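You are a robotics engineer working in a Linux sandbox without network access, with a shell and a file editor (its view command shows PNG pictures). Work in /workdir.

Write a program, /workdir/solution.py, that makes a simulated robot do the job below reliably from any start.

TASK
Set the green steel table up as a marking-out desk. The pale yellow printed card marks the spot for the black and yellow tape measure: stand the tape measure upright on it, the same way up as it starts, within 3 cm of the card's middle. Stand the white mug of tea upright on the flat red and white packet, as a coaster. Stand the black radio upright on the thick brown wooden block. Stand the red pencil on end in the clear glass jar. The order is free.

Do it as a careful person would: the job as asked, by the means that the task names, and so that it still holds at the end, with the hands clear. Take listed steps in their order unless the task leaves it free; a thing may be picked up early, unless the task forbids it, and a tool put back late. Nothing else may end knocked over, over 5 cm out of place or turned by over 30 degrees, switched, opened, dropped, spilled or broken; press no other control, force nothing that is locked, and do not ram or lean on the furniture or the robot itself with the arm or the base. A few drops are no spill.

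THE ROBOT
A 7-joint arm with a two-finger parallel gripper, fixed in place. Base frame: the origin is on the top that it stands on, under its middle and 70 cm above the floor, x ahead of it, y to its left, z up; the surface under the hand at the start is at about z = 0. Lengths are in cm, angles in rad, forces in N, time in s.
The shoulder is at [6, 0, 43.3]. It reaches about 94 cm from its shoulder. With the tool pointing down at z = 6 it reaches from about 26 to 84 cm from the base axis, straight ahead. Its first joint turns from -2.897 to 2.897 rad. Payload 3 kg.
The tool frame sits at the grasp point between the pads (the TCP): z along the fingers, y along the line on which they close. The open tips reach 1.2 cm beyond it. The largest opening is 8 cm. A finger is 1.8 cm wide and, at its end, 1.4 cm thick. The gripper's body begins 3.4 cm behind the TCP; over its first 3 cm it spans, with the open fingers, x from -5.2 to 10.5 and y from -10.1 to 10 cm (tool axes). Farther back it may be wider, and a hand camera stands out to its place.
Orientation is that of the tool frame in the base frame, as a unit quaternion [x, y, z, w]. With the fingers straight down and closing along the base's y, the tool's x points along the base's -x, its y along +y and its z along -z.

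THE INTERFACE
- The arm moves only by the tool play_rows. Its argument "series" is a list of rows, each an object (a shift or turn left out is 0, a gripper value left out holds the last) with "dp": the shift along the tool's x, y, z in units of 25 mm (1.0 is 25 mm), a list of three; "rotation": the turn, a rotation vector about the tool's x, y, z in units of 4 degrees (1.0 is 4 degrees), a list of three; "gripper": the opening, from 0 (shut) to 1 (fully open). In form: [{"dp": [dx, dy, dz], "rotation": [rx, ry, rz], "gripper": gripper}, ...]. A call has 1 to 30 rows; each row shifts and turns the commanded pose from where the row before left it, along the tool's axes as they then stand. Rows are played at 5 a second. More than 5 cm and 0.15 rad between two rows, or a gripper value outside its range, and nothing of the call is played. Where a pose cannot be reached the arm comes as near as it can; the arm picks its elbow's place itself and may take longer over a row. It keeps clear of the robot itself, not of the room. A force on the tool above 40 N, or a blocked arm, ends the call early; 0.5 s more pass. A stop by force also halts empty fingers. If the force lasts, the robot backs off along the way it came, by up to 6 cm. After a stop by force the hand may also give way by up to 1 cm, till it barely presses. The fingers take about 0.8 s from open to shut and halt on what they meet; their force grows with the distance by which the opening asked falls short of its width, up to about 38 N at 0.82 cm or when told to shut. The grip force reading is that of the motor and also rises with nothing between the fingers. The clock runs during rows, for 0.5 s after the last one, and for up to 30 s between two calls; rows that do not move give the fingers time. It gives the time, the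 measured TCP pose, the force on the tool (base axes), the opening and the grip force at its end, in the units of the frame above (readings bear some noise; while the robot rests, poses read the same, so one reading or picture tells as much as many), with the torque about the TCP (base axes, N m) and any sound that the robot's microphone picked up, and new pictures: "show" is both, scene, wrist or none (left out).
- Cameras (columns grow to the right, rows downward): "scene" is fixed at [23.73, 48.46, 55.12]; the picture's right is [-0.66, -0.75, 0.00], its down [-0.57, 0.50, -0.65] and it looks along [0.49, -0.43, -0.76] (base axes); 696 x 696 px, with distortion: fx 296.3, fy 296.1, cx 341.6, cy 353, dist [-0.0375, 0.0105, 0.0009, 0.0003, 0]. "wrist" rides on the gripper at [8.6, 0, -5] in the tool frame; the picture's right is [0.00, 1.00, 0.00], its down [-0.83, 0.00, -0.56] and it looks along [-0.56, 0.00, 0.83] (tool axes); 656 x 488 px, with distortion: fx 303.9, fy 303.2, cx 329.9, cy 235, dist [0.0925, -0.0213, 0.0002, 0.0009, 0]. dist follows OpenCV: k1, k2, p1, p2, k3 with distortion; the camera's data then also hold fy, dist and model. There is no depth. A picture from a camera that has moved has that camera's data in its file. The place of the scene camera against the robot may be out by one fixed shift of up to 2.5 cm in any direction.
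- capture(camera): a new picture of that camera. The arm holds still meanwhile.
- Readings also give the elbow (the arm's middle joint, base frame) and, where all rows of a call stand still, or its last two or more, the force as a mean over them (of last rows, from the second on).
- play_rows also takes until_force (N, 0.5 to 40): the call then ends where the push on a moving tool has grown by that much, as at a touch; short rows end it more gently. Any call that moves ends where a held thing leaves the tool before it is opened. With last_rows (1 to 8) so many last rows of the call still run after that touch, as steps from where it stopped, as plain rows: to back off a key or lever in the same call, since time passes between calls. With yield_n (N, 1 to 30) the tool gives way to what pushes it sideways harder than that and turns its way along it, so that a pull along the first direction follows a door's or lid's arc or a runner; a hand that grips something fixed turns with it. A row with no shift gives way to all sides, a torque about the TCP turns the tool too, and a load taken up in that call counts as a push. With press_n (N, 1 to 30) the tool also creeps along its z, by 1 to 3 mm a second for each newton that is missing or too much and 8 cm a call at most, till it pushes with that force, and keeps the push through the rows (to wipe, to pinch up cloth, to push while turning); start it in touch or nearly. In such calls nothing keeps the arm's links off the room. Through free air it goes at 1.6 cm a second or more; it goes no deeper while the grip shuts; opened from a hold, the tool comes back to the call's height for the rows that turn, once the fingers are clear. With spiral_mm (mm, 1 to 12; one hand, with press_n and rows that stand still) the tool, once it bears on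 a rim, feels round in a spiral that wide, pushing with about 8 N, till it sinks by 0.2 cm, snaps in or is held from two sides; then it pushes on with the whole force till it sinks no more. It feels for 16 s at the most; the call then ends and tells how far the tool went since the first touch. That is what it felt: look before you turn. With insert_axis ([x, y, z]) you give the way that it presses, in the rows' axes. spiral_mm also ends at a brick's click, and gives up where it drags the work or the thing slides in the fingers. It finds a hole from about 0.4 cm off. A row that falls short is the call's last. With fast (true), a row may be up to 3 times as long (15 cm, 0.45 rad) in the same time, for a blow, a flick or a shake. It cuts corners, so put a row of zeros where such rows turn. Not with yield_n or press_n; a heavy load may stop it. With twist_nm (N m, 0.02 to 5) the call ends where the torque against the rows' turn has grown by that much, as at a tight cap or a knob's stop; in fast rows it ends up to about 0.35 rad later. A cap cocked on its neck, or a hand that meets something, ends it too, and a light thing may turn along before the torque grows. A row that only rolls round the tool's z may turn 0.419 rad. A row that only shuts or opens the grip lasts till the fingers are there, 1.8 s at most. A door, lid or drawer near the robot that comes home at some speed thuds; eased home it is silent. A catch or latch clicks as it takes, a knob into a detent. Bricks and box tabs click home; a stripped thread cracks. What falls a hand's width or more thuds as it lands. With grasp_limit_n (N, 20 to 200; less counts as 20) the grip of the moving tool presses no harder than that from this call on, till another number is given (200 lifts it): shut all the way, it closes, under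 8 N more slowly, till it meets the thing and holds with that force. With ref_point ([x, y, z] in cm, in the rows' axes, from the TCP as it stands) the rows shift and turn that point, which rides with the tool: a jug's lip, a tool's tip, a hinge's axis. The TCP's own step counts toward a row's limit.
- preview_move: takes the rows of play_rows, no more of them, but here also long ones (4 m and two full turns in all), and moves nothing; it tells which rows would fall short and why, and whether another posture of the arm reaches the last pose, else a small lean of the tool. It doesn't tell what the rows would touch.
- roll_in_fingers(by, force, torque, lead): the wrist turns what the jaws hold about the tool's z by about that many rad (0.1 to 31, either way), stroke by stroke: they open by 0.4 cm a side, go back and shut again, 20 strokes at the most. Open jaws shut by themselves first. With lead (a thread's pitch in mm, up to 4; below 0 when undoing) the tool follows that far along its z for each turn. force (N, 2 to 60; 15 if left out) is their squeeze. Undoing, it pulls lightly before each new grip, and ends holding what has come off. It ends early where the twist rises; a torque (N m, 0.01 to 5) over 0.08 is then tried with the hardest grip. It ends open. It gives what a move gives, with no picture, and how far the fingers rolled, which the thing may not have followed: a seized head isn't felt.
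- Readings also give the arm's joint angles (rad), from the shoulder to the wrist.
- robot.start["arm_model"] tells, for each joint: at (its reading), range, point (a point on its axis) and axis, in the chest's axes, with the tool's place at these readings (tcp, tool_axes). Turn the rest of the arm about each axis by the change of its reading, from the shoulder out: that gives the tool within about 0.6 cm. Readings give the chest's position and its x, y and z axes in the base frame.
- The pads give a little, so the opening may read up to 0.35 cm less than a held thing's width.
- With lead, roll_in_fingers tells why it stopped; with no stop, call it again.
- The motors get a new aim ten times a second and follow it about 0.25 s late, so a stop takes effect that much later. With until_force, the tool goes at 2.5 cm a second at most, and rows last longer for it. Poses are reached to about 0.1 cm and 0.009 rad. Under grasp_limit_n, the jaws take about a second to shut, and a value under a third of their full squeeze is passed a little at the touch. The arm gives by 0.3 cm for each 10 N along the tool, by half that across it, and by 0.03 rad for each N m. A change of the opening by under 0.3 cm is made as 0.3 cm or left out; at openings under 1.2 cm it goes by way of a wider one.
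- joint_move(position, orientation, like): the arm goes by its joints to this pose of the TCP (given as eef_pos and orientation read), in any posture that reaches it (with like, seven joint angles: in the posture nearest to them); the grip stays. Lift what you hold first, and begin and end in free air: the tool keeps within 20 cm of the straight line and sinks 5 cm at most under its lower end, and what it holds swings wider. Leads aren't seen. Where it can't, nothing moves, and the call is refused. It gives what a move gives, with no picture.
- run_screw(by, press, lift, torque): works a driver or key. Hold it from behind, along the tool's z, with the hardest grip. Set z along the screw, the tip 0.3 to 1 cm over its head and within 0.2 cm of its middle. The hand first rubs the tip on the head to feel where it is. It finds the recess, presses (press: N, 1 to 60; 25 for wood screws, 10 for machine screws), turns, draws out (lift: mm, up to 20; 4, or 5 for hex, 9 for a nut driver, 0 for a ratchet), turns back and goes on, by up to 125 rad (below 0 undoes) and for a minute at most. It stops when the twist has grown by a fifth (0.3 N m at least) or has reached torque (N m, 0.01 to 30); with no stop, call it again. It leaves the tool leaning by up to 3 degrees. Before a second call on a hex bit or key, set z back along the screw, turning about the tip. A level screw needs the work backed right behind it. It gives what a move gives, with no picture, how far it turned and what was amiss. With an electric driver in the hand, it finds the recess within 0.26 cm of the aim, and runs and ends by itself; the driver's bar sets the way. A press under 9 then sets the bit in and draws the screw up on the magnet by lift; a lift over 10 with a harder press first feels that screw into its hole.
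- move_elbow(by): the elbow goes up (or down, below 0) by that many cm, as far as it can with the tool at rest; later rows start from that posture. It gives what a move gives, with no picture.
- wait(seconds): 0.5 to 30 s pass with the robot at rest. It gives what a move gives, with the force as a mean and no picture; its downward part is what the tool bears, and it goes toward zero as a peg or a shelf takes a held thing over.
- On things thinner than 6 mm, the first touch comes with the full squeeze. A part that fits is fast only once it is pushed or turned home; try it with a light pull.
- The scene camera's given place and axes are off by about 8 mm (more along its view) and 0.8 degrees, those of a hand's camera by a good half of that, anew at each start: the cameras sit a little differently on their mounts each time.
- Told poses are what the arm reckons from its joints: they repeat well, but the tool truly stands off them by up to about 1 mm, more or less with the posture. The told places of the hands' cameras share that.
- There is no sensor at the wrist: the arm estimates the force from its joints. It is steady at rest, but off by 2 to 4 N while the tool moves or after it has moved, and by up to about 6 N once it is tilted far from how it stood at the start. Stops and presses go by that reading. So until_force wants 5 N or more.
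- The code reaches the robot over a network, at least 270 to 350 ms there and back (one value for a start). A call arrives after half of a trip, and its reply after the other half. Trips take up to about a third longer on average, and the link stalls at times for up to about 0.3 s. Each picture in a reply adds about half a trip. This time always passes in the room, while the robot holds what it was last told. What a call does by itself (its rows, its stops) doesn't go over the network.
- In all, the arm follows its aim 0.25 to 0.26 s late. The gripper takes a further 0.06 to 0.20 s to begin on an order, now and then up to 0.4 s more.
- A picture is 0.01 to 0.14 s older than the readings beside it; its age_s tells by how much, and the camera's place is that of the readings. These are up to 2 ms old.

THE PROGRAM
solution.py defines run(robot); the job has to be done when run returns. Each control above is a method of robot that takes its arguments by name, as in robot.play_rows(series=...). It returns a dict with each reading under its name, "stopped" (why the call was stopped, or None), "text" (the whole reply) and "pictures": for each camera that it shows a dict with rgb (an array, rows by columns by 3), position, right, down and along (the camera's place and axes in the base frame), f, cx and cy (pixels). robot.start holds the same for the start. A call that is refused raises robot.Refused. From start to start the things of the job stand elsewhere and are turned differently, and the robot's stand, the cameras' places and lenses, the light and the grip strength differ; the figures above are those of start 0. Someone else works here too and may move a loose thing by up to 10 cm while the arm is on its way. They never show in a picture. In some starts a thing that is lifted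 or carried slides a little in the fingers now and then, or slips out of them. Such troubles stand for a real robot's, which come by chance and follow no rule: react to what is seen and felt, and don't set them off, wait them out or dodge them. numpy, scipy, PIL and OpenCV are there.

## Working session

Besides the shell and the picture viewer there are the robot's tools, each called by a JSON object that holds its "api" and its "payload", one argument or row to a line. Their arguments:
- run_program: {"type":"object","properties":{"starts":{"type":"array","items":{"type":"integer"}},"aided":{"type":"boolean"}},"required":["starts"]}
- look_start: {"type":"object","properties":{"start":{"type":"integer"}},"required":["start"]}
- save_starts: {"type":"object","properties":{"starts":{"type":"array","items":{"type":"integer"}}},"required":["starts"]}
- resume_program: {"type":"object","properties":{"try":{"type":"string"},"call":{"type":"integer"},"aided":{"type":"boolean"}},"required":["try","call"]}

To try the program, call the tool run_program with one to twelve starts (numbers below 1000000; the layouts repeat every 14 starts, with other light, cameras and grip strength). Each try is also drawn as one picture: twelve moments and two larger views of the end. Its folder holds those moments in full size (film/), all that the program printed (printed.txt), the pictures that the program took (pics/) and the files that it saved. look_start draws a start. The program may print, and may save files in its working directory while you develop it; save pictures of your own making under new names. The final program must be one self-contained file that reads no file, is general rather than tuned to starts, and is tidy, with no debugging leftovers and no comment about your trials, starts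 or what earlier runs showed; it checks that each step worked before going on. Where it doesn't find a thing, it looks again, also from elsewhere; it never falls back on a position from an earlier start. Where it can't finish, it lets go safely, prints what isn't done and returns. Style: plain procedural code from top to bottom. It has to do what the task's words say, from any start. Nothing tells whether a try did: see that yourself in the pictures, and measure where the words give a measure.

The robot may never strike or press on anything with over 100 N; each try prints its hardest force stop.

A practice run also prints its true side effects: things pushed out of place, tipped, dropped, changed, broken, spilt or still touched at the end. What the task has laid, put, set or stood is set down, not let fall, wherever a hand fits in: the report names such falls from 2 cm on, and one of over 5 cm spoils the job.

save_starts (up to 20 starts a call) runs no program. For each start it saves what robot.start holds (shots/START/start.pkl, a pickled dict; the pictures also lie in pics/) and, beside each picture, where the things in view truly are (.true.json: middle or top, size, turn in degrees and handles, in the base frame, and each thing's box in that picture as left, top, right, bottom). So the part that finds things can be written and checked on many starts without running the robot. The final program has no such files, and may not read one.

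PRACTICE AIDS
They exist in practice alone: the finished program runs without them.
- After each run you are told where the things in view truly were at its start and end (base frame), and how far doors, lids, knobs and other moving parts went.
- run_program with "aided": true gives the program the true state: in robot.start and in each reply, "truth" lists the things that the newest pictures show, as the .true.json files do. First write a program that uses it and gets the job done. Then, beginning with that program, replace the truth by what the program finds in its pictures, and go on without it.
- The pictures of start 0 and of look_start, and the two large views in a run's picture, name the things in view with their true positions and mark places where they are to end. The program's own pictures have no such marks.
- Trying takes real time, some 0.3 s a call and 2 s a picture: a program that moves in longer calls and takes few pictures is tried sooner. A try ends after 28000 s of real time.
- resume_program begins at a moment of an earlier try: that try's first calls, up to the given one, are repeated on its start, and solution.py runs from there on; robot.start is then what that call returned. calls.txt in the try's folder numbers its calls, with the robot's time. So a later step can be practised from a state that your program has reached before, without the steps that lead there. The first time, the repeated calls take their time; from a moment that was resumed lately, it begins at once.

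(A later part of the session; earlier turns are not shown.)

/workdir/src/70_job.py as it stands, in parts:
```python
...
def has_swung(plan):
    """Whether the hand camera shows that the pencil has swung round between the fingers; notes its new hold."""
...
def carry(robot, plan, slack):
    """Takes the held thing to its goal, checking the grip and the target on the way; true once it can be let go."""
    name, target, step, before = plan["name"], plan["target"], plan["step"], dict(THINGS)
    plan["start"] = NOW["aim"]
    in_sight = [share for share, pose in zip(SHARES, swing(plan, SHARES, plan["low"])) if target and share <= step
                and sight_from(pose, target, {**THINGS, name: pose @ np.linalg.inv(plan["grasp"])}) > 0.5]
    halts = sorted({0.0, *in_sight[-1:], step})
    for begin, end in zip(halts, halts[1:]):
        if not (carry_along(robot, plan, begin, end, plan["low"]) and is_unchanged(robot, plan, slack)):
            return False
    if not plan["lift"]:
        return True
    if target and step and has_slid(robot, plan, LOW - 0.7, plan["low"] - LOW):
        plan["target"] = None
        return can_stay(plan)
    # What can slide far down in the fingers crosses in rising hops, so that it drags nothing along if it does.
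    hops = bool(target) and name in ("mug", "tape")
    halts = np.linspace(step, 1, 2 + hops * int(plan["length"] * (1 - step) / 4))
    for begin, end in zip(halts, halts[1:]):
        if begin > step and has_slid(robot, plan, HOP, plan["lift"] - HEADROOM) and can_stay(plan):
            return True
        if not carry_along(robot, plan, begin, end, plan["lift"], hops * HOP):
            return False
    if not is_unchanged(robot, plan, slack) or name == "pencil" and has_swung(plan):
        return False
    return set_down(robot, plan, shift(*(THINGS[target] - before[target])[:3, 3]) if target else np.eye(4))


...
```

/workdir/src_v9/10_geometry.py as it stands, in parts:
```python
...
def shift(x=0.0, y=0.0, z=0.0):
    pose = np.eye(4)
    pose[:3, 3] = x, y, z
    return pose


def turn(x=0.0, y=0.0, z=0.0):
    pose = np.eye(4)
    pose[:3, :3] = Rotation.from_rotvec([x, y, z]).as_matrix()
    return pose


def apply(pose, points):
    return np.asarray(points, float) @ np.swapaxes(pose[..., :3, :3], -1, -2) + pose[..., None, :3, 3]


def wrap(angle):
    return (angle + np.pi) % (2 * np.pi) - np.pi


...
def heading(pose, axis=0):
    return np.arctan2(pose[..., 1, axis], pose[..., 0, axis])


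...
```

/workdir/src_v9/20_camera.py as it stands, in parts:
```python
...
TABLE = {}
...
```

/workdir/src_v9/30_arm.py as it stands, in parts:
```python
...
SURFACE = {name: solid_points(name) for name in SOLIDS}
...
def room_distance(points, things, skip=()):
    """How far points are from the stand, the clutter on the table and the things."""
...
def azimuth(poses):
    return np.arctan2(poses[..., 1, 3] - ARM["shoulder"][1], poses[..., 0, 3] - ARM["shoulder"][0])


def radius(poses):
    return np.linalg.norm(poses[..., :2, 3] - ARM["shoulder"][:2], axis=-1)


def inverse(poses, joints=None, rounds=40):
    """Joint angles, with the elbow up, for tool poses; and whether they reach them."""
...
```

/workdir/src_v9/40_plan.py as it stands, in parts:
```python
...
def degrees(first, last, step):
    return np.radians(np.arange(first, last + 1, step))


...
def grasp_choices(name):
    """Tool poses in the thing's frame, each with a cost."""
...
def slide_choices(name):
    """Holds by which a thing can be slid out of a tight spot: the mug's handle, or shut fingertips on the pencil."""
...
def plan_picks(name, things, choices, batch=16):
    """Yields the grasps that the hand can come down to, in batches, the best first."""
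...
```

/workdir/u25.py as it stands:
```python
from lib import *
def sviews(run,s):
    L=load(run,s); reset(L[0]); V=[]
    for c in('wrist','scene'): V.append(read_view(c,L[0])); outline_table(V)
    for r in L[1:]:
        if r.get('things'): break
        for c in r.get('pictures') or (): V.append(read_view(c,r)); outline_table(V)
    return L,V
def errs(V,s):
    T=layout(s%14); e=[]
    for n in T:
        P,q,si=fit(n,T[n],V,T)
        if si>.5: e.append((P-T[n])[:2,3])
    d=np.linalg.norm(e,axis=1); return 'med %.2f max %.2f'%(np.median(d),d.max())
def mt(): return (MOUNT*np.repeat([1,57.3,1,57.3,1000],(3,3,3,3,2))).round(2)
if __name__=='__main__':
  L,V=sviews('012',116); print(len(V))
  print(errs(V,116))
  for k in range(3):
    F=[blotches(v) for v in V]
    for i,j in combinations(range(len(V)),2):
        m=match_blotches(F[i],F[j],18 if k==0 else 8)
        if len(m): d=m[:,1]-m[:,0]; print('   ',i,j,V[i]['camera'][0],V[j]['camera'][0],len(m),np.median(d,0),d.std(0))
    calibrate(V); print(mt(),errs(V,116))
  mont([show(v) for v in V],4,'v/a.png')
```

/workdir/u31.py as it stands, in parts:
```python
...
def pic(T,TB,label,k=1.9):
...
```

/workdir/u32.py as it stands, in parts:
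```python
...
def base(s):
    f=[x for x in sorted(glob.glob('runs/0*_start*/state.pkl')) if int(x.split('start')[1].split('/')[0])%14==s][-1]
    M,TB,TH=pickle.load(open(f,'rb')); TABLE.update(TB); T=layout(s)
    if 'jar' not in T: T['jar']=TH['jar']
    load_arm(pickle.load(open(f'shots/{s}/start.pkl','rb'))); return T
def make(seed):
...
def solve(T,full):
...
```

```bash
cd /workdir; grep -l "plan_job\|plan_order" u*.py t*.py; echo; cat u17.py; echo ----; cat devlib.py
```

```text
u17.py
u32.py
u50.py
u51.py
tplan.py

# Monte Carlo: pencil lying at random spots between its origin and the jar
from tplan import *
import tplan
rng=np.random.default_rng(int(sys.argv[1])); tot={}
for s in map(int,sys.argv[2:]):
    T=setup(s); out=[]
    for k in range(8):
        while True:
            a=rng.uniform(0,1.1); p=T['pencil'][:2,3]*(1-a)+T['jar'][:2,3]*a+rng.normal(0,4,2)
            P=shift(*p)@turn(z=rng.uniform(-np.pi,np.pi))
            room=room_distance(apply(P,SURFACE['pencil']),T,('pencil','card')).min()
            if room>0: break
        U={**T,'pencil':P}; t=time.time()
        if plan_job('pencil',U): r='job'
        else:
            D=plan_detour('pencil',U); r='none'
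            if D: g=D[0]['grasp']; r='detour' if D[0]['lift'] else 'slide%.0f'%D[0]['length']
        tot[r]=tot.get(r,0)+1; out.append('%s(r%.1f j%.0f)'%(r,room,np.linalg.norm(p-T['jar'][:2,3])) if r!='job' else r)
    print(s,*out,flush=True)
print(tot)
----
import pickle,json,glob,time,numpy as np,cv2
from itertools import product,permutations
from scipy.spatial.transform import Rotation
from scipy.optimize import least_squares
NAMES={'tape measure':'tape','job card':'card','mug':'mug','disc packet':'packet','radio':'radio','timber offcut':'block','carpenter pencil':'pencil','brush jar':'jar'}
def truth_things(tr):
    out={}
    for t in tr:
        if 'centre' in t and t['name'] in NAMES:
            n=NAMES[t['name']]; P=np.eye(4); P[:3,:3]=Rotation.from_euler('z',t['yaw'],degrees=True).as_matrix(); P[:2,3]=t['centre'][:2]; P[2,3]=t['foot_top_z'][0]
            if n=='mug': P[:3,3]-=1.75*P[:3,0]
            out[n]=P
    return out
def layout(s):
    out={}
    for d in glob.glob('shots/*'):
        if int(d.split('/')[1])%14==s%14:
            for f in glob.glob(d+'/pics/*.true.json'): out.update(truth_things(json.load(open(f))['things']))
    return out
```

```bash
cd /workdir && cat tplan.py; echo ----; cat u32.py; echo -----; cat u50.py; echo -----; cat u51.py
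```

```text
from lib import *
def setup(s):
    """truth layout with a clutter map and outline from a similar run"""
    if os.path.exists(f'ds/table{s}.pkl'):
        st,tb=pickle.load(open(f'ds/table{s}.pkl','rb')); load_arm(st); TABLE.update(tb)
    elif s in RUNS:
        L=load('004',s); reset(L[0]); R,V=survey_views(L); calibrate(V); THINGS.clear(); THINGS.update(dataset(s)[4]['T']); outline_table(V); map_clutter(V)
        st={k:v for k,v in L[0].items() if k!='pictures'}; pickle.dump((st,dict(TABLE)),open(f'ds/table{s}.pkl','wb'))
    else:
        st=pickle.load(open(f'shots/{s}/start.pkl','rb')); reset(st); V=[]
        for c in('wrist','scene'): V.append(read_view(c,st)); outline_table(V)
        THINGS.clear(); THINGS.update(layout(s)); map_clutter(V)
    T=layout(s)
    if s in RUNS: T=pickle.load(open(f'ds/T{s}.pkl','rb')) if os.path.exists(f'ds/T{s}.pkl') else dataset(s)[4]['T']; pickle.dump(T,open(f'ds/T{s}.pkl','wb'))
    return T
def desc(p):
    g=p['grasp']; return '%s c%.1f z%.1f ax%s lift%.1f step%.2f len%.0f bow%.0f'%(p['name'],p['cost'],g[2,3],g[:3,2].round(1),p['lift'],p['step'],p['length'],np.linalg.norm(p['bow']))+(' x%.1f off%s'%(g[0,3],(p['goal']-T0['block'])[:2,3]) if p['name']=='radio' else '')
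if __name__=='__main__':
  for s in map(int,sys.argv[1:]):
    T=setup(s); T0=dict(T); t=time.time()
    todo=tuple(n for n in TARGET if TARGET[n] in T and n in T)
    c,order=plan_order(todo,T,{}); print(s,'%.0fs'%(time.time()-t),'cost %.1f'%c,end=': ')
    for n in order:
        P=plan_job(n,T)
        if not P:
            P=plan_detour(n,T); print('DETOUR',desc(P[0]) if P else 'NONE '+n,end=' ')
            if not P: continue
            print((P[0]['goal']-T[n])[:2,3],end=' '); T[n]=P[0]['goal']; P=plan_job(n,T)
        print(desc(P[0]),end=' | '); T[n]=P[0]['goal']
    print(flush=True)
----
from u31 import *
import re
JAR={1:(52,-12),2:(50,38),3:(52,33),6:(55,37),11:(57,-8)}
def base(s):
    f=[x for x in sorted(glob.glob('runs/0*_start*/state.pkl')) if int(x.split('start')[1].split('/')[0])%14==s][-1]
    M,TB,TH=pickle.load(open(f,'rb')); TABLE.update(TB); T=layout(s)
    if 'jar' not in T: T['jar']=TH['jar']
    load_arm(pickle.load(open(f'shots/{s}/start.pkl','rb'))); return T
def make(seed):
    rng=np.random.default_rng(seed); T=base(seed%14); out={}
    for n in('radio','block','mug','tape','card','packet','jar','pencil'):
        for k in range(300):
            P=shift(*rng.normal(0,3.5 if n in('radio','block') else 5,2))@T[n]@turn(z=0 if n=='tape' else rng.uniform(-3.14,3.14) if n not in('radio','block') else rng.normal(0,.6))
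            pts=apply(P,feet(n)); pts[:,2]=np.minimum(pts[:,2],1)
            lim={'mug':88,'tape':84,'block':86,'radio':78,'pencil':76,'card':80,'packet':84,'jar':72}[n]
            if 25<radius(P)<lim and (on_table(P[:3,3],4) or not on_table(T[n][:3,3],4) and k>30) and room_distance(pts,out).min()>2: break
        else: return None
        out[n]=P
    return out
def solve(T,full):
    T=dict(T); todo=('pencil','mug','tape','radio'); log=[]; det=0
    while todo:
        order=plan_order(todo,T,{})[1] if full else todo
        for n in order:
            P=plan_job(n,T)
            if not P and full:
                P=plan_detour(n,T)
                if P: log.append('DETOUR '+n); T[n]=P[0]['goal']; P=plan_job(n,T)
            if P: break
        else: return False,log+['STUCK %s'%(todo,)],T
        log.append('%s %.0f'%(n,P[0]['cost'])); T[n]=P[0]['goal']; todo=tuple(x for x in todo if x!=n)
    return True,log,T
if __name__=='__main__':
  for seed in range(int(sys.argv[1]),int(sys.argv[2]),int(sys.argv[3])):
    T=make(seed)
    if T is None: continue
    t=time.time(); ok,log,U=solve(T,False)
    if not ok: ok,log,U=solve(T,True)
    print(seed,ok,log,'%.0fs'%(time.time()-t),flush=True)
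-----
from u25 import *
import re
ims=[]
for run,s in (('019',147),('014',133),('012',119),('011',105),('019',149),('019',150),('019',154),('019',158),('019',145),('019',146),('019',148),('014',129)):
    L,V=sviews(run,s); M,T0,TH=pickle.load(open(f'runs/{run}_start{s}/state.pkl','rb'))
    MOUNT[:]=np.r_[M['wrist'],M['scene'],0,0] if isinstance(M,dict) else M
    outline_table(V); THINGS.clear(); SURE.clear(); FACING.clear()
    for n in BODY: locate(n,V)
    map_clutter(V)
    im=np.dstack([T0['clutter']==0,TABLE['clutter']==0,TABLE['clutter']==0]).astype(np.uint8)*255
    im=cv2.resize(im,None,fx=3,fy=3,interpolation=cv2.INTER_NEAREST)
    for n,P in THINGS.items(): cv2.polylines(im,[cv2.convexHull(((apply(P,BODY[n])[:,:2]-CORNER)[:,::-1]*6+1).astype(np.int32))],True,(0,255,0))
    c=((THINGS['pencil'][:2,3]-CORNER)*6).astype(int); ims.append(im[c[0]-150:c[0]+150,c[1]-150:c[1]+150])
    for o in (3.6,3.0):
        OPENING['pencil']=o; p=plan_job('pencil',THINGS); print(s,o,[(round(q['cost'],1),q['grasp'][:3,3].round(1).tolist()) for q in p[:1]],end='   ')
    print()
mont(ims,6,'v/a.png')
-----
from u25 import *
for run,s in (('019',147),('014',133),('012',119),('011',105),('007',7)):
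    L,V=sviews(run,s); M,T0,TH=pickle.load(open(f'runs/{run}_start{s}/state.pkl','rb'))
    MOUNT[:]=np.r_[M['wrist'],M['scene'],0,0] if isinstance(M,dict) else M
    outline_table(V); THINGS.clear(); SURE.clear(); FACING.clear()
    for n in BODY: locate(n,V)
    map_clutter(V)
    print(s,plan_order(tuple(TARGET),THINGS,{})); THINGS['radio']=plan_job('radio',THINGS)[0]['goal']
    for o in (3.6,3.0,2.7):
        OPENING['pencil']=o; p=plan_job('pencil',THINGS); print(s,o,[(round(q['cost'],1),q['grasp'][:3,3].round(1).tolist(),room_distance(apply(q['start'],finger_points(o)),THINGS,('pencil',)).min().round(2)) for q in p[:1]],end='   ')
    OPENING['pencil']=3.6
    print()
```

```bash
cd /workdir && cat u31.py | head -20; export OMP_NUM_THREADS=1; (timeout 560 python3 u32.py 300 400 2 > o0.txt 2>&1 & timeout 560 python3 u32.py 301 400 2 > o1.txt 2>&1; wait); cat o0.txt o1.txt | wc -l; cat o0.txt o1.txt | grep -v True | cut -c1-200; cat o0.txt o1.txt | grep DETOUR | cut -c1-200
```

```text
from tplan import *
COL=dict(radio=(0,0,0),block=(40,70,140),mug=(255,0,0),packet=(200,200,0),tape=(0,140,255),card=(0,220,220),pencil=(0,0,255),jar=(255,0,255))
def pic(T,TB,label,k=1.9):
    im=np.full((int(180*k),int(130*k),3),255,np.uint8); px=lambda p:np.round(np.c_[(np.asarray(p)[:,0]+22)*k,(90-np.asarray(p)[:,1])*k]).astype(np.int32)
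    if TB:
        cv2.fillConvexPoly(im,px(TB['outline']),(200,235,200))
        c=px(cell_places(2*np.argwhere(TB['clutter']==0))); c=c[(c>=0).all(1)&(c<im.shape[1::-1]).all(1)]; im[c[:,1],c[:,0]]=150
    for n,P in sorted(T.items(),key=lambda x:x[1][2,3]):
        for b in [BODY[n]]+([PARTS[n]] if n=='mug' else []): cv2.fillConvexPoly(im,cv2.convexHull(px(apply(P,b))),COL[n])
    for r in(30,78): cv2.polylines(im,[px(ring(r,0,60)+(6,0,0))],True,(120,120,120))
    cv2.putText(im,label,(3,14),0,.5,(0,0,0)); return cv2.copyMakeBorder(im,1,1,1,1,0)
def table_of(s):
    f=[x for x in sorted(glob.glob('runs/0*_start*/state.pkl')) if int(x.split('start')[1].split('/')[0])%14==s]
    return pickle.load(open(f[-1],'rb'))[1] if f else None
if __name__=='__main__':
  o=[]
  for s in range(14):
    T=layout(s); o.append(pic(T,table_of(s),str(s)))
    print(s,{n:(round(float(np.hypot(P[0,3]-6,P[1,3])))) for n,P in sorted(T.items())})
  o.append(o[0]*0); cv2.imwrite('v/a.png',np.vstack([np.hstack(o[k:k+5]) for k in(0,5,10)]))
84
314 False ['pencil 4', 'radio 1', 'tape 1', "STUCK ('mug',)"] 66s
326 False ['pencil 5', 'radio 1', 'tape 4', "STUCK ('mug',)"] 63s
312 True ['mug 7', 'radio 2', 'DETOUR pencil', 'pencil 4', 'tape 0'] 67s
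360 True ['mug 3', 'radio 1', 'DETOUR pencil', 'pencil 6', 'tape 1'] 71s
307 True ['DETOUR pencil', 'pencil 5', 'mug 6', 'radio 5', 'tape 4'] 69s
319 True ['mug 2', 'radio 2', 'DETOUR pencil', 'pencil 4', 'tape 1'] 67s
```

```bash
cd /workdir && cat > u94.py <<'EOF'
from u32 import *
for seed in (314,326):
    T=make(seed); ok,log,U=solve(T,False)
    print(seed,{n:(round(float(radius(P)),1),round(float(np.degrees(wrap(heading(P)-azimuth(P)))))) for n,P in U.items()})
    print('picks',[len(p) for p in plan_picks('mug',U,grasp_choices('mug'))][:5],'slide picks',[len(p) for p in plan_picks('mug',U,slide_choices('mug'))][:5])
    g=np.array([c[0] for c in grasp_choices('mug')]); print('reach',inverse(U['mug']@g)[1].sum(), 'packet room', room_distance(apply(U['packet']@shift(z=2.5),SURFACE['mug']),U,('mug','packet')).min())
    cv2.imwrite('v/p%d.png'%seed,pic(U,TABLE,str(seed),3.5))
cv2.imwrite('v/a.png',np.hstack([cv2.imread('v/p%d.png'%s) for s in (314,326)]))
EOF
OMP_NUM_THREADS=1 python3 u94.py
```

```text
314 {'radio': (68.9, -61), 'block': (68.9, -61), 'mug': (87.8, -51), 'tape': (66.8, 61), 'card': (66.8, 136), 'packet': (79.7, 95), 'jar': (70.6, 83), 'pencil': (70.8, 68)}
picks [] slide picks []
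reach 12 packet room 5.891612747660652
326 {'radio': (66.1, 97), 'block': (66.1, 97), 'mug': (87.9, 97), 'tape': (54.8, 59), 'card': (54.8, 59), 'packet': (73.1, 27), 'jar': (53.9, 8), 'pencil': (54.1, 67)}
picks [] slide picks []
reach 6 packet room 8.716195471726943
```

View /workdir/v/a.png

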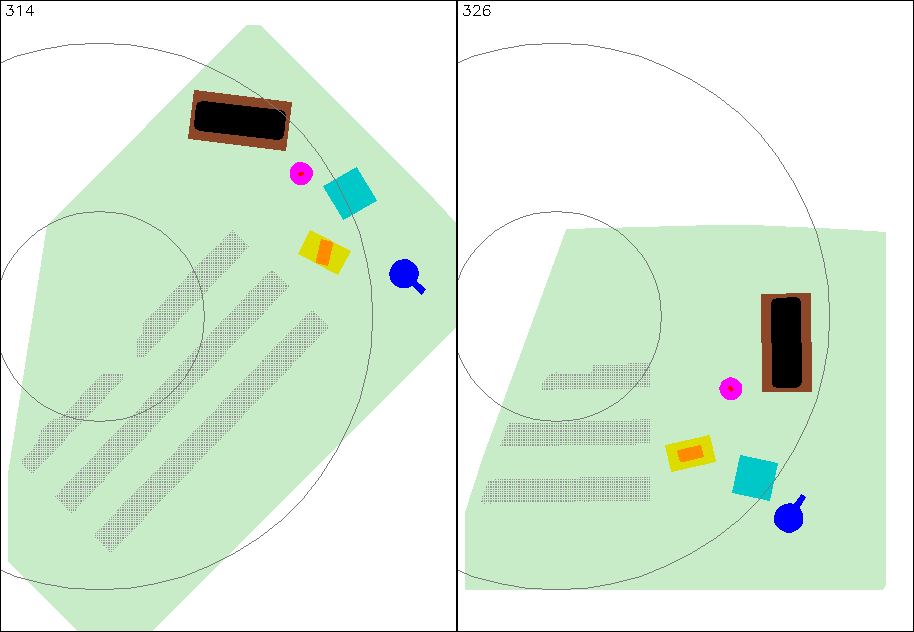

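```bash
cd /workdir && cat > u95.py <<'EOF'
from u32 import *
T=base(6); TABLE['clutter']=np.full((1,1),50.); TABLE['outline']=np.array([[20,-60],[110,-60],[110,60],[20,60.]])
if len(sys.argv)>2: exec(open(sys.argv[2]).read())
for r in np.arange(84,97,1.)[int(sys.argv[1])::2]:
    row=[]
    for a in range(0,181,30):
        U={'mug':shift(6+r)@turn(z=np.radians(a)),'packet':shift(65,25)}
        p=next(filter(None,plan_picks('mug',U,grasp_choices('mug'))),[])
        q=next(filter(None,plan_picks('mug',U,slide_choices('mug'))),[])
        row.append('%-9s'%(('G%.1f'%p[0]['cost'] if p else '-')+('S%.1f'%q[0]['cost'] if q else '-')))
    print(r,*row,flush=True)
EOF
export OMP_NUM_THREADS=1; (python3 u95.py 0 > o0.txt & python3 u95.py 1 > o1.txt; wait); sort -n o0.txt o1.txt
```

```text
84.0 G1.9-     G1.9-     G1.9-     G1.9-     G1.9S1.1  G1.9S0.2  G1.9S0.3 
85.0 G2.4-     G2.4-     G2.4-     G2.4-     G2.4S2.5  G2.5S0.2  G2.5S0.3 
86.0 G3.8-     G3.8-     G3.8-     G3.8-     G3.8-     G3.9S0.2  G4.0S0.2 
87.0 G4.5-     G4.5-     G4.5-     G4.5-     G4.5-     G4.9S0.2  G5.1S0.2 
88.0 --        --        --        --        --        -S0.3     -S0.2    
89.0 --        --        --        --        --        -S0.4     -S0.2    
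90.0 --        --        --        --        --        -S0.7     -S0.3    
91.0 --        --        --        --        --        -S1.3     -S0.5    
92.0 --        --        --        --        --        -S2.3     -S0.8    
93.0 --        --        --        --        --        -S4.7     -S1.5    
94.0 --        --        --        --        --        --        -S2.8    
95.0 --        --        --        --        --        --        --       
96.0 --        --        --        --        --        --        --       
```

```bash
cd /workdir && python3 - <<'EOF'
def sub(f,a,b):
    t=open(f).read(); assert t.count(a)==1,(f,a); open(f,'w').write(t.replace(a,b))
sub('src/70_job.py','''or name == "pencil" and has_swung(plan):''','''or target == "jar" and has_swung(plan):''')
EOF
./mk.sh final; cat build.sh; awk 'length>120{print FILENAME": "FNR}' solution.py; python3 -m pyflakes solution.py; python3 - <<'EOF'
import ast,re
src=open('/workdir/solution.py').read(); t=ast.parse(src)
names=[n.name for n in t.body if isinstance(n,ast.FunctionDef)]+[x.id for n in t.body if isinstance(n,ast.Assign) for tg in n.targets for x in ast.walk(tg) if isinstance(x,ast.Name)]
print('unused top-level:',[n for n in names if len(re.findall(r'\b%s\b'%n,src))<2])
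for f in [n for n in ast.walk(t) if isinstance(n,ast.FunctionDef)]:
    used={x.id for x in ast.walk(f) if isinstance(x,ast.Name) and isinstance(x.ctx,ast.Load)}
    un=[a.arg for a in f.args.args if a.arg not in used]+[x.id for x in ast.walk(f) if isinstance(x,ast.Name) and isinstance(x.ctx,ast.Store) and x.id not in used and x.id!='_']
    if un: print(f.name,un)
print('dups',[n for n in set(names) if names.count(n)>1])
EOF
grep -n '#' solution.py | grep -v '# ----' | cut -c1-150; grep -nE 'open\(|pickle|truth|print\(|sleep' solution.py
```

```text
1594 ../solution.py
#!/bin/bash
# usage: build.sh parts...
cd /workdir/src; python3 - "$@" <<'P'
import sys
open('/workdir/solution.py','w').write('\n\n'.join(open(f).read() for f in sys.argv[1:]))
P
unused top-level: ['run']
dups []
12:# Poses are 4 x 4 matrices; lengths are in cm and angles in rad.
66:# Pictures, and how the cameras truly sit on their mounts
69:# The shift and turn of the hand camera, those of the scene camera, and the reading errors of two wrist joints.
72:# What is known of the table: its colour to each camera with the weight of that estimate, its outline and its clutter.
76:# The map of the table: its first corner, its number of cells and their size.
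142:    # What is burnt out to white is lighter than the picture can tell.
273:# Finding things
287:# The convex body by which each thing is known, in its own frame, and the smaller parts that stand out from it.
455:# Keeping track of things
463:# The packet's red band looks much like the pencil, and the end of a plank like the card.
560:        # Stacked things blur into each other from afar: such a view only confirms them, or calls for a closer one.
563:    # To the fixed camera the jar's wall may look more like its base than the base itself does.
619:# The arm's kinematics and its room to move
624:# Each thing's bulk in its own frame: (round, middle, half size).
790:        # A thing that stands close by something may stay that close while it leaves.
802:# Choosing grasps, places and the ways between them
812:# Things are carried low, so that a slip does little harm; each has a cost per cm of way and cm of further height.
832:        # Fingers that come a little askew turn it straight as they shut.
837:        # Where there is room the fingers shut under the bar, which then hangs on them; else they pinch it.
1111:# Moving
1225:# Looking round
1323:# The jobs
1330:# For each try at a job, how far other things may seem to shift meanwhile before it is called off.
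1378:            # Right at the fingers, glare or a handle may hide much of the outline.
1468:        # A pencil that misses the jar's mouth gives way, and lets the hand sink too far.
1489:    # What can slide far down in the fingers crosses in rising hops, so that it drags nothing along if it does.
1517:        # Pads that still bear some of the radio's weight would drag its bar along, so they go down onto its top.
1590:            print(f"Not done: the open fingers do not come free of the {name}.")
1594:            print(f"Not done: the {name} is not seen standing in its place at the {target}.")
python3.13: No module named pyflakes
```

{"api": "run_program", "payload": {
  "starts": [320,321,322,323,324,325,326,327,328,329,330,331]
}}

```text
start 320: the program ran to its end; ended at 413 s after 153 calls; force stops 0; side effects: none; picture: runs/048_start320/film.png
truly, at the start (base frame, cm): tape measure middle [21.9, -62.7, 3.3], turned 0.0 degrees; job card middle [25.3, -38.1, 0.0], turned 64.0 degrees; mug middle [44.3, -63.2, 4.8], turned -38.0 degrees; disc packet middle [44.6, -45.4, 1.3], turned 41.0 degrees; radio middle [29.0, 9.3, 9.6], turned -178.0 degrees; timber offcut middle [67.0, 12.7, 3.0], turned -38.0 degrees; carpenter pencil middle [46.2, -15.7, 0.4], turned 177.0 degrees; brush jar top [67.1, -27.8, 0.4], turned 115.0 degrees
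truly, at the end (base frame, cm): tape measure middle [25.3, -38.1, 3.4], turned 19.0 degrees; job card middle [25.3, -38.1, 0.0], turned 64.0 degrees; mug middle [46.2, -46.1, 7.2], turned -17.0 degrees; disc packet middle [44.6, -45.4, 1.2], turned 41.0 degrees; radio middle [66.3, 12.0, 15.6], turned 142.0 degrees; timber offcut middle [67.0, 12.7, 3.0], turned -38.0 degrees; carpenter pencil middle [67.3, -27.8, 5.9], turned 31.0 degrees; brush jar top [67.1, -27.8, 0.4], turned 114.0 degrees; brush jar middle [67.1, -27.8, 4.5], turned 114.0 degrees
truly, parts that move: radio volume knob turns from 0 (shut) to 270 (open) degrees: 0 at the start, 0 to 0 on the way, 0 at the end; radio tuning knob turns from 0 (shut) to 270 (open) degrees: 0 at the start, 0 to 0 on the way, 0 at the end

start 321: the program ran to its end; ended at 384 s after 131 calls; force stops 0; side effects: none; picture: runs/048_start321/film.png
truly, at the start (base frame, cm): tape measure middle [41.8, -64.8, 3.3], turned 0.0 degrees; job card middle [43.3, -54.8, 0.0], turned -62.0 degrees; mug middle [62.9, -62.5, 4.8], turned 155.0 degrees; disc packet middle [64.0, -43.1, 1.3], turned 23.0 degrees; radio middle [35.3, -6.3, 9.6], turned -4.0 degrees; timber offcut middle [71.7, 4.8, 3.0], turned 170.0 degrees; carpenter pencil middle [69.4, -29.8, 0.4], turned 34.0 degrees; brush jar top [47.4, -20.6, 0.4], turned 114.0 degrees; radio volume knob middle [40.1, -11.8, 5.6], turned to 0.0 degrees (shut 0.0, open 270.0); long timber middle [-9.5, -28.9, 1.3], turned 1.0 degrees
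truly, at the end (base frame, cm): tape measure middle [43.4, -54.8, 3.4], turned 13.0 degrees; job card middle [43.3, -54.8, 0.0], turned -62.0 degrees; mug middle [61.9, -43.2, 7.2], turned 170.0 degrees; disc packet middle [64.0, -43.1, 1.2], turned 23.0 degrees; radio middle [70.9, 6.0, 15.6], turned -19.0 degrees; timber offcut middle [71.7, 4.8, 3.0], turned 170.0 degrees; carpenter pencil middle [47.4, -20.7, 5.9], turned -105.0 degrees; brush jar top [47.4, -20.6, 0.4], turned 114.0 degrees; brush jar middle [47.4, -20.6, 4.5], turned 114.0 degrees
truly, parts that move: radio volume knob turns from 0 (shut) to 270 (open) degrees: 0 at the start, 0 to 0 on the way, 0 at the end; radio tuning knob turns from 0 (shut) to 270 (open) degrees: 0 at the start, 0 to 0 on the way, 0 at the end

start 322: the program ran to its end; ended at 348 s after 128 calls; force stops 0; side effects: none; picture: runs/048_start322/film.png
truly, at the start (base frame, cm): tape measure middle [36.1, -13.2, 3.3], turned -45.0 degrees; job card middle [38.6, 11.3, 0.0], turned -102.0 degrees; mug middle [46.8, -5.3, 4.8], turned 98.0 degrees; disc packet middle [57.6, 7.4, 1.3], turned 50.0 degrees; radio middle [64.3, 43.2, 9.6], turned -45.0 degrees; timber offcut middle [86.1, 19.7, 3.0], turned -45.0 degrees; carpenter pencil middle [49.1, 18.6, 0.4], turned 153.0 degrees; brush jar top [66.4, 16.5, 0.4], turned 6.0 degrees; brush jar middle [66.4, 16.5, 4.5], turned 6.0 degrees
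truly, at the end (base frame, cm): tape measure middle [38.7, 11.4, 3.4], turned -12.0 degrees; job card middle [38.6, 11.3, 0.0], turned -102.0 degrees; mug middle [56.6, 9.1, 7.2], turned 129.0 degrees; disc packet middle [57.6, 7.4, 1.2], turned 50.0 degrees; radio middle [87.2, 19.6, 15.6], turned -45.0 degrees; timber offcut middle [86.1, 19.7, 3.0], turned -45.0 degrees; carpenter pencil middle [66.6, 16.1, 5.9], turned -75.0 degrees; brush jar top [66.4, 16.5, 0.4], turned 6.0 degrees; brush jar middle [66.4, 16.5, 4.5], turned 6.0 degrees; radio volume knob middle [87.2, 12.3, 11.6], turned to 0.0 degrees (shut 0.0, open 270.0); radio tuning knob middle [90.5, 9.0, 11.6], turned to 0.0 degrees (shut 0.0, open 270.0)
truly, parts that move: radio volume knob turns from 0 (shut) to 270 (open) degrees: 0 at the start, 0 to 0 on the way, 0 at the end; radio tuning knob turns from 0 (shut) to 270 (open) degrees: 0 at the start, 0 to 0 on the way, 0 at the end

start 323: the program ran to its end; ended at 351 s after 125 calls; force stops 0; side effects: none; picture: runs/048_start323/film.png
truly, at the start (base frame, cm): tape measure middle [32.1, -64.9, 3.3], turned 0.0 degrees; job card middle [51.3, -39.7, 0.0], turned 2.0 degrees; mug middle [62.7, -58.4, 4.8], turned 34.0 degrees; disc packet middle [44.7, -27.4, 1.3], turned 177.0 degrees; radio middle [36.6, 10.7, 9.6], turned -65.0 degrees; timber offcut middle [62.8, -3.1, 3.0], turned 81.0 degrees; carpenter pencil middle [25.8, -28.3, 0.4], turned -14.0 degrees; brush jar top [35.0, -13.2, 0.4], turned 62.0 degrees; brush jar middle [35.0, -13.2, 4.5], turned 62.0 degrees; radio tuning knob middle [36.0, -0.4, 5.6], turned to 0.0 degrees (shut 0.0, open 270.0); radio volume knob middle [34.1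, 3.8, 5.6], turned to 0.0 degrees (shut 0.0, open 270.0)
truly, at the end (base frame, cm): tape measure middle [51.3, -39.7, 3.4], turned 32.0 degrees; job card middle [51.3, -39.7, 0.0], turned 2.0 degrees; mug middle [45.5, -25.9, 7.2], turned 55.0 degrees; disc packet middle [44.7, -27.4, 1.2], turned 177.0 degrees; radio middle [63.6, -3.1, 15.6], turned -99.0 degrees; timber offcut middle [62.8, -3.1, 3.0], turned 81.0 degrees; carpenter pencil middle [35.3, -13.2, 5.9], turned -11.0 degrees; brush jar top [35.0, -13.2, 0.4], turned 62.0 degrees; radio tuning knob middle [57.0, -12.1, 11.6], turned to 0.0 degrees (shut 0.0, open 270.0); radio volume knob middle [57.7, -7.4, 11.6], turned to 0.0 degrees (shut 0.0, open 270.0); brush jar middle [35.0, -13.2, 4.5], turned 62.0 degrees
truly, parts that move: radio tuning knob turns from 0 (shut) to 270 (open) degrees: 0 at the start, 0 to 0 on the way, 0 at the end; radio volume knob turns from 0 (shut) to 270 (open) degrees: 0 at the start, 0 to 0 on the way, 0 at the end

start 324: the program ran to its end; ended at 356 s after 135 calls; force stops 0; side effects: none; picture: runs/048_start324/film.png
truly, at the start (base frame, cm): tape measure middle [90.4, -3.7, 3.3], turned 45.0 degrees; job card middle [74.0, 11.5, 0.0], turned -9.0 degrees; mug middle [86.6, 2.8, 4.8], turned -139.0 degrees; disc packet middle [79.8, 30.5, 1.3], turned 150.0 degrees; radio middle [25.2, 28.0, 9.6], turned 123.0 degrees; timber offcut middle [48.1, 60.2, 3.0], turned 96.0 degrees; carpenter pencil middle [62.7, 34.3, 0.4], turned 88.0 degrees; brush jar top [64.7, 45.9, 0.4], turned -133.0 degrees; radio volume knob middle [26.7, 35.1, 5.6], turned to 0.0 degrees (shut 0.0, open 270.0); radio tuning knob middle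 [24.2, 39.1, 5.6], turned to 0.0 degrees (shut 0.0, open 270.0); brush jar middle [64.7, 45.9, 4.5], turned -133.0 degrees
truly, at the end (base frame, cm): tape measure middle [73.9, 11.5, 3.4], turned 28.0 degrees; job card middle [74.0, 11.5, 0.0], turned -9.0 degrees; mug middle [78.7, 28.9, 7.2], turned -118.0 degrees; disc packet middle [79.8, 30.5, 1.2], turned 150.0 degrees; radio middle [47.7, 60.3, 15.6], turned 96.0 degrees; timber offcut middle [48.1, 60.2, 3.0], turned 96.0 degrees; carpenter pencil middle [64.8, 45.9, 5.9], turned 150.0 degrees; brush jar top [64.7, 45.9, 0.4], turned -133.0 degrees; brush jar middle [64.7, 45.9, 4.5], turned -133.0 degrees; radio volume knob middle [52.2, 66.0, 11.6], turned to 0.0 degrees (shut 0.0, open 270.0); radio tuning knob middle [51.7, 70.6, 11.6], turned to 0.0 degrees (shut 0.0, open 270.0)
truly, parts that move: radio volume knob turns from 0 (shut) to 270 (open) degrees: 0 at the start, 0 to 0 on the way, 0 at the end; radio tuning knob turns from 0 (shut) to 270 (open) degrees: 0 at the start, 0 to 0 on the way, 0 at the end

start 325: the program ran to its end; ended at 346 s after 124 calls; force stops 0; side effects: none; picture: runs/048_start325/film.png
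truly, at the start (base frame, cm): tape measure middle [84.1, -10.9, 3.3], turned 45.0 degrees; job card middle [67.3, 8.3, 0.0], turned 53.0 degrees; mug middle [86.2, 9.4, 4.8], turned -49.0 degrees; disc packet middle [72.3, 30.9, 1.3], turned -155.0 degrees; radio middle [22.7, 23.7, 9.6], turned -98.0 degrees; timber offcut middle [39.5, 57.8, 3.0], turned -14.0 degrees; carpenter pencil middle [55.2, 17.5, 0.4], turned 92.0 degrees; brush jar top [55.6, 35.3, 0.4], turned -29.0 degrees; brush jar middle [55.6, 35.3, 4.5], turned -29.0 degrees
truly, at the end (base frame, cm): tape measure middle [67.4, 8.6, 3.4], turned 53.0 degrees; job card middle [67.3, 8.3, 0.0], turned 53.0 degrees; mug middle [73.6, 29.8, 7.2], turned -36.0 degrees; disc packet middle [72.4, 30.9, 1.2], turned -155.0 degrees; radio middle [40.2, 58.2, 15.6], turned -13.0 degrees; timber offcut middle [39.5, 57.8, 3.0], turned -14.0 degrees; carpenter pencil middle [55.5, 35.2, 5.9], turned -45.0 degrees; brush jar top [55.6, 35.3, 0.4], turned -29.0 degrees; radio tuning knob middle [48.6, 51.0, 11.6], turned to 0.0 degrees (shut 0.0, open 270.0); brush jar middle [55.6, 35.3, 4.5], turned -29.0 degrees; radio volume knob middle [44.1, 52.0, 11.6], turned to 0.0 degrees (shut 0.0, open 270.0)
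truly, parts that move: radio volume knob turns from 0 (shut) to 270 (open) degrees: 0 at the start, 0 to 0 on the way, 0 at the end; radio tuning knob turns from 0 (shut) to 270 (open) degrees: 0 at the start, 0 to 0 on the way, 0 at the end

start 326: the program ran to its end; ended at 485 s after 164 calls; force stops 0; side effects: none; picture: runs/048_start326/film.png
truly, at the start (base frame, cm): tape measure middle [54.4, -58.4, 3.3], turned 0.0 degrees; job card middle [47.7, -41.0, 0.0], turned -91.0 degrees; mug middle [75.3, -59.6, 4.8], turned 124.0 degrees; disc packet middle [62.5, -38.2, 1.3], turned -86.0 degrees; radio middle [41.9, 12.1, 9.6], turned -174.0 degrees; timber offcut middle [74.1, -5.2, 3.0], turned 105.0 degrees; carpenter pencil middle [39.2, -19.7, 0.4], turned 80.0 degrees; brush jar top [57.6, -15.2, 0.4], turned 83.0 degrees; radio volume knob middle [36.2, 16.7, 5.6], turned to 0.0 degrees (shut 0.0, open 270.0); brush jar middle [57.6, -15.2, 4.5], turned 83.0 degrees; radio tuning knob middle [31.5, 16.2, 5.6], turned to 159.9 degrees (shut 0.0, open 270.0)
truly, at the end (base frame, cm): tape measure middle [47.9, -40.9, 3.4], turned -1.0 degrees; job card middle [47.7, -41.0, 0.0], turned -91.0 degrees; mug middle [61.0, -37.2, 7.2], turned 140.0 degrees; disc packet middle [62.5, -38.2, 1.2], turned -86.0 degrees; radio middle [73.5, -5.6, 15.6], turned 106.0 degrees; timber offcut middle [74.1, -5.2, 3.0], turned 105.0 degrees; carpenter pencil middle [57.6, -14.7, 5.9], turned -90.0 degrees; brush jar top [57.6, -15.2, 0.4], turned 83.0 degrees; brush jar middle [57.6, -15.2, 4.5], turned 83.0 degrees; radio tuning knob middle [75.8, 5.3, 11.6], turned to 159.9 degrees (shut 0.0, open 270.0)
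truly, parts that move: radio volume knob turns from 0 (shut) to 270 (open) degrees: 0 at the start, 0 to 0 on the way, 0 at the end; radio tuning knob turns from 0 (shut) to 270 (open) degrees: 159.9 at the start, 159.9 to 159.9 on the way, 159.9 at the end

start 327: the program ran to its end; ended at 591 s after 175 calls; force stops 0; side effects: none; picture: runs/048_start327/film.png
truly, at the start (base frame, cm): tape measure middle [47.2, 16.6, 3.3], turned 0.0 degrees; job card middle [27.0, 30.7, 0.0], turned 92.0 degrees; mug middle [31.8, 10.3, 4.8], turned 14.0 degrees; disc packet middle [43.8, 37.6, 1.3], turned -118.0 degrees; radio middle [15.0, 75.9, 9.6], turned 0.0 degrees; timber offcut middle [47.0, 74.7, 3.0], turned 0.0 degrees; carpenter pencil middle [25.6, 43.9, 0.4], turned 165.0 degrees; brush jar top [38.5, 54.9, 0.4], turned 178.0 degrees; brush jar middle [38.5, 54.9, 4.5], turned 178.0 degrees
truly, at the end (base frame, cm): tape measure middle [27.0, 30.8, 3.4], turned 32.0 degrees; job card middle [27.0, 30.7, 0.0], turned 92.0 degrees; mug middle [45.8, 38.4, 7.2], turned 16.0 degrees; disc packet middle [43.8, 37.6, 1.2], turned -118.0 degrees; radio middle [46.7, 73.4, 15.6], turned 0.0 degrees; timber offcut middle [47.0, 74.7, 3.0], turned 0.0 degrees; carpenter pencil middle [38.4, 54.8, 5.9], turned 150.0 degrees; brush jar top [38.5, 54.9, 0.4], turned 178.0 degrees; radio volume knob middle [51.9, 68.2, 11.6], turned to 0.0 degrees (shut 0.0, open 270.0); brush jar middle [38.5, 54.9, 4.5], turned 178.0 degrees; radio tuning knob middle [56.6, 68.3, 11.6], turned to 0.0 degrees (shut 0.0, open 270.0)
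truly, parts that move: radio volume knob turns from 0 (shut) to 270 (open) degrees: 0 at the start, 0 to 0 on the way, 0 at the end; radio tuning knob turns from 0 (shut) to 270 (open) degrees: 0 at the start, 0 to 0 on the way, 0 at the end

start 328: the program ran to its end; ended at 343 s after 128 calls; force stops 0; side effects: none; picture: runs/048_start328/film.png
truly, at the start (base frame, cm): tape measure middle [76.3, -8.0, 3.3], turned 45.0 degrees; job card middle [72.9, 15.9, 0.0], turned 43.0 degrees; mug middle [90.6, 11.8, 4.8], turned 172.0 degrees; disc packet middle [81.4, 31.9, 1.3], turned 45.0 degrees; radio middle [30.1, 32.9, 9.6], turned -40.0 degrees; timber offcut middle [42.7, 55.9, 3.0], turned -19.0 degrees; carpenter pencil middle [63.1, 25.7, 0.4], turned 168.0 degrees; brush jar top [61.3, 39.2, 0.4], turned -66.0 degrees; brush jar middle [61.3, 39.2, 4.5], turned -66.0 degrees
truly, at the end (base frame, cm): tape measure middle [73.0, 16.0, 3.4], turned 58.0 degrees; job card middle [72.9, 15.9, 0.0], turned 43.0 degrees; mug middle [79.4, 31.7, 7.2], turned -166.0 degrees; disc packet middle [81.4, 31.9, 1.2], turned 45.0 degrees; radio middle [42.8, 56.0, 15.6], turned -19.0 degrees; timber offcut middle [42.7, 55.9, 3.0], turned -19.0 degrees; carpenter pencil middle [61.4, 38.9, 5.9], turned -60.0 degrees; brush jar top [61.3, 39.3, 0.4], turned -66.0 degrees; radio tuning knob middle [50.4, 47.8, 11.6], turned to 0.0 degrees (shut 0.0, open 270.0); radio volume knob middle [46.0, 49.4, 11.6], turned to 0.0 degrees (shut 0.0, open 270.0); brush jar middle [61.3, 39.3, 4.5], turned -66.0 degrees
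truly, parts that move: radio tuning knob turns from 0 (shut) to 270 (open) degrees: 0 at the start, 0 to 0 on the way, 0 at the end; radio volume knob turns from 0 (shut) to 270 (open) degrees: 0 at the start, 0 to 0 on the way, 0 at the end

start 329: the program ran to its end; ended at 431 s after 162 calls; force stops 0; side effects: none; picture: runs/048_start329/film.png
truly, at the start (base frame, cm): tape measure middle [15.0, -26.5, 3.3], turned -45.0 degrees; job card middle [61.1, -15.1, 0.0], turned 168.0 degrees; mug middle [33.6, -37.8, 4.8], turned 117.0 degrees; disc packet middle [45.1, -24.2, 1.3], turned 77.0 degrees; radio middle [60.0, 32.4, 9.6], turned 129.0 degrees; timber offcut middle [88.2, 7.7, 3.0], turned -45.0 degrees; carpenter pencil middle [53.6, 15.7, 0.4], turned -101.0 degrees; brush jar top [62.6, 9.4, 0.4], turned -108.0 degrees; brush jar middle [62.6, 9.4, 4.5], turned -108.0 degrees
truly, at the end (base frame, cm): tape measure middle [61.0, -15.2, 3.4], turned -9.0 degrees; job card middle [61.1, -15.1, 0.0], turned 168.0 degrees; mug middle [43.4, -23.0, 7.2], turned 136.0 degrees; disc packet middle [45.1, -24.2, 1.2], turned 77.0 degrees; radio middle [88.5, 6.8, 15.6], turned 132.0 degrees; timber offcut middle [88.2, 7.7, 3.0], turned -45.0 degrees; carpenter pencil middle [62.5, 9.1, 5.9], turned 104.0 degrees; brush jar top [62.6, 9.4, 0.4], turned -108.0 degrees; brush jar middle [62.6, 9.4, 4.5], turned -108.0 degrees

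start 330: the program ran to its end; ended at 450 s after 166 calls; force stops 1, the hardest at 40 N; side effects: none; picture: runs/048_start330/film.png
truly, at the start (base frame, cm): tape measure middle [43.5, -46.8, 3.3], turned 0.0 degrees; job card middle [46.4, -33.1, 0.0], turned 154.0 degrees; mug middle [44.4, -57.1, 4.8], turned -3.0 degrees; disc packet middle [66.6, -54.9, 1.3], turned -130.0 degrees; radio middle [40.0, 7.6, 9.6], turned -41.0 degrees; timber offcut middle [69.6, 7.0, 3.0], turned 112.0 degrees; carpenter pencil middle [62.3, -35.7, 0.4], turned 45.0 degrees; brush jar top [56.2, -18.1, 0.4], turned -65.0 degrees; brush jar middle [56.2, -18.1, 4.5], turned -65.0 degrees; radio tuning knob middle [44.0, -2.8, 5.6], turned to 0.0 degrees (shut 0.0, open 270.0); radio volume knob middle [40.5, 0.3, 5.6], turned to 0.0 degrees (shut 0.0, open 270.0)
truly, at the end (base frame, cm): tape measure middle [46.5, -33.1, 3.4], turned 19.0 degrees; job card middle [46.4, -33.1, 0.0], turned 154.0 degrees; mug middle [68.2, -54.9, 7.2], turned -6.0 degrees; disc packet middle [66.6, -54.9, 1.2], turned -130.0 degrees; radio middle [70.3, 7.4, 15.6], turned -68.0 degrees; timber offcut middle [69.6, 7.0, 3.0], turned 112.0 degrees; carpenter pencil middle [56.1, -18.1, 5.9], turned 180.0 degrees; brush jar top [56.2, -18.1, 0.4], turned -65.0 degrees; radio tuning knob middle [69.2, -3.7, 11.6], turned to 0.0 degrees (shut 0.0, open 270.0); brush jar middle [56.2, -18.1, 4.5], turned -65.0 degrees; radio volume knob middle [67.5, 0.6, 11.6], turned to 0.0 degrees (shut 0.0, open 270.0)
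truly, parts that move: radio tuning knob turns from 0 (shut) to 270 (open) degrees: 0 at the start, 0 to 0 on the way, 0 at the end; radio volume knob turns from 0 (shut) to 270 (open) degrees: 0 at the start, 0 to 0 on the way, 0 at the end

start 331: the program ran to its end; ended at 329 s after 115 calls; force stops 0; side effects: none; picture: runs/048_start331/film.png
truly, at the start (base frame, cm): tape measure middle [47.5, -58.7, 3.3], turned 0.0 degrees; job card middle [48.0, -51.8, 0.0], turned 0.0 degrees; mug middle [62.2, -63.9, 4.8], turned -144.0 degrees; disc packet middle [73.2, -48.3, 1.3], turned -47.0 degrees; radio middle [40.6, 1.4, 9.6], turned -79.0 degrees; timber offcut middle [69.5, -15.7, 3.0], turned -74.0 degrees; carpenter pencil middle [46.5, -42.2, 0.4], turned 173.0 degrees; brush jar top [51.6, -25.2, 0.4], turned 55.0 degrees; radio tuning knob middle [37.5, -9.3, 5.6], turned to 0.0 degrees (shut 0.0, open 270.0); radio volume knob middle [36.6, -4.7, 5.6], turned to 0.0 degrees (shut 0.0, open 270.0); brush jar middle [51.6, -25.2, 4.5], turned 55.0 degrees
truly, at the end (base frame, cm): tape measure middle [48.1, -51.8, 3.4], turned 0.0 degrees; job card middle [48.0, -51.8, 0.0], turned 0.0 degrees; mug middle [72.0, -49.2, 7.2], turned -137.0 degrees; disc packet middle [73.2, -48.3, 1.2], turned -47.0 degrees; radio middle [70.4, -15.4, 15.6], turned -75.0 degrees; timber offcut middle [69.5, -15.7, 3.0], turned -74.0 degrees; carpenter pencil middle [51.7, -25.1, 5.9], turned 30.0 degrees; brush jar top [51.6, -25.2, 0.4], turned 55.0 degrees; radio volume knob middle [66.8, -21.8, 11.6], turned to 0.0 degrees (shut 0.0, open 270.0); radio tuning knob middle [68.0, -26.3, 11.6], turned to 0.0 degrees (shut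 0.0, open 270.0); brush jar middle [51.6, -25.2, 4.5], turned 55.0 degrees
truly, parts that move: radio tuning knob turns from 0 (shut) to 270 (open) degrees: 0 at the start, 0 to 0 on the way, 0 at the end; radio volume knob turns from 0 (shut) to 270 (open) degrees: 0 at the start, 0 to 0 on the way, 0 at the end
```

```bash
cd /workdir; cp solution.py final_048.py; ls runs/048_start327; cat runs/048_start*/printed.txt; head -c 1500 runs/048_start327/calls.txt; echo; for s in $(seq 320 331); do echo "$s: $(grep -ciE 'left the tool' runs/048_start$s/calls.txt) $(grep -ciE 'thud' runs/048_start$s/calls.txt)"; done
```

```text
calls.txt
film
film.png
pics
printed.txt
solution.py
1 1.2 s play_rows
2 4.8 s joint_move
3 5.8 s play_rows
4 8.4 s joint_move
5 9.5 s play_rows
6 12.2 s joint_move
7 13.2 s play_rows
8 15.7 s joint_move
9 16.7 s play_rows
10 20.6 s joint_move
11 21.6 s play_rows
12 24.1 s joint_move
13 25.1 s play_rows
14 27.6 s joint_move
15 28.6 s play_rows
16 31.1 s joint_move
17 32.1 s play_rows
18 64.6 s joint_move
19 64.9 s preview_move
20 68.3 s play_rows
21 69.3 s play_rows
22 73.0 s play_rows
23 74.0 s play_rows
24 108.8 s play_rows
25 110.9 s joint_move
26 111.9 s play_rows
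27 116.2 s joint_move
28 117.3 s play_rows
29 121.0 s joint_move
30 121.3 s preview_move
31 124.9 s play_rows
32 126.0 s play_rows
33 129.7 s play_rows
34 130.7 s play_rows
35 134.1 s play_rows
36 135.1 s play_rows
37 137.6 s play_rows
38 139.3 s play_rows
39 141.6 s play_rows
40 146.0 s play_rows
41 148.0 s joint_move
42 149.0 s play_rows
43 184.0 s joint_move
44 184.3 s preview_move
45 187.7 s play_rows
46 188.8 s play_rows
47 223.1 s play_rows
48 226.0 s joint_move
49 227.8 s play_rows
50 231.7 s joint_move
51 232.0 s preview_move
52 235.6 s play_rows
53 236.7 s play_rows
54 271.0 s play_rows
55 273.8 s joint_move
56 275.6 s play_rows
57 279.4 s joint_move
58 279.8 s preview_move
59 283.4 s play_rows
60 284.6 s play_rows
61 288.2 s play_rows
62 289.3 s play_rows
63 292.7 s play_rows
64 293.7 s play_rows
65 296.2 s play_rows
66 297.9 s play_rows
67 304.3 s play_rows
68 305.3 s play_rows
69 308.0 s play_rows
70 311.9 s play_rows
71 314.7 s play_rows
72 315.7 s pl
320: 0 0
321: 0 0
322: 0 0
323: 0 0
324: 0 0
325: 0 0
326: 0 0
327: 0 0
328: 0 0
329: 0 0
330: 0 0
331: 0 0
```

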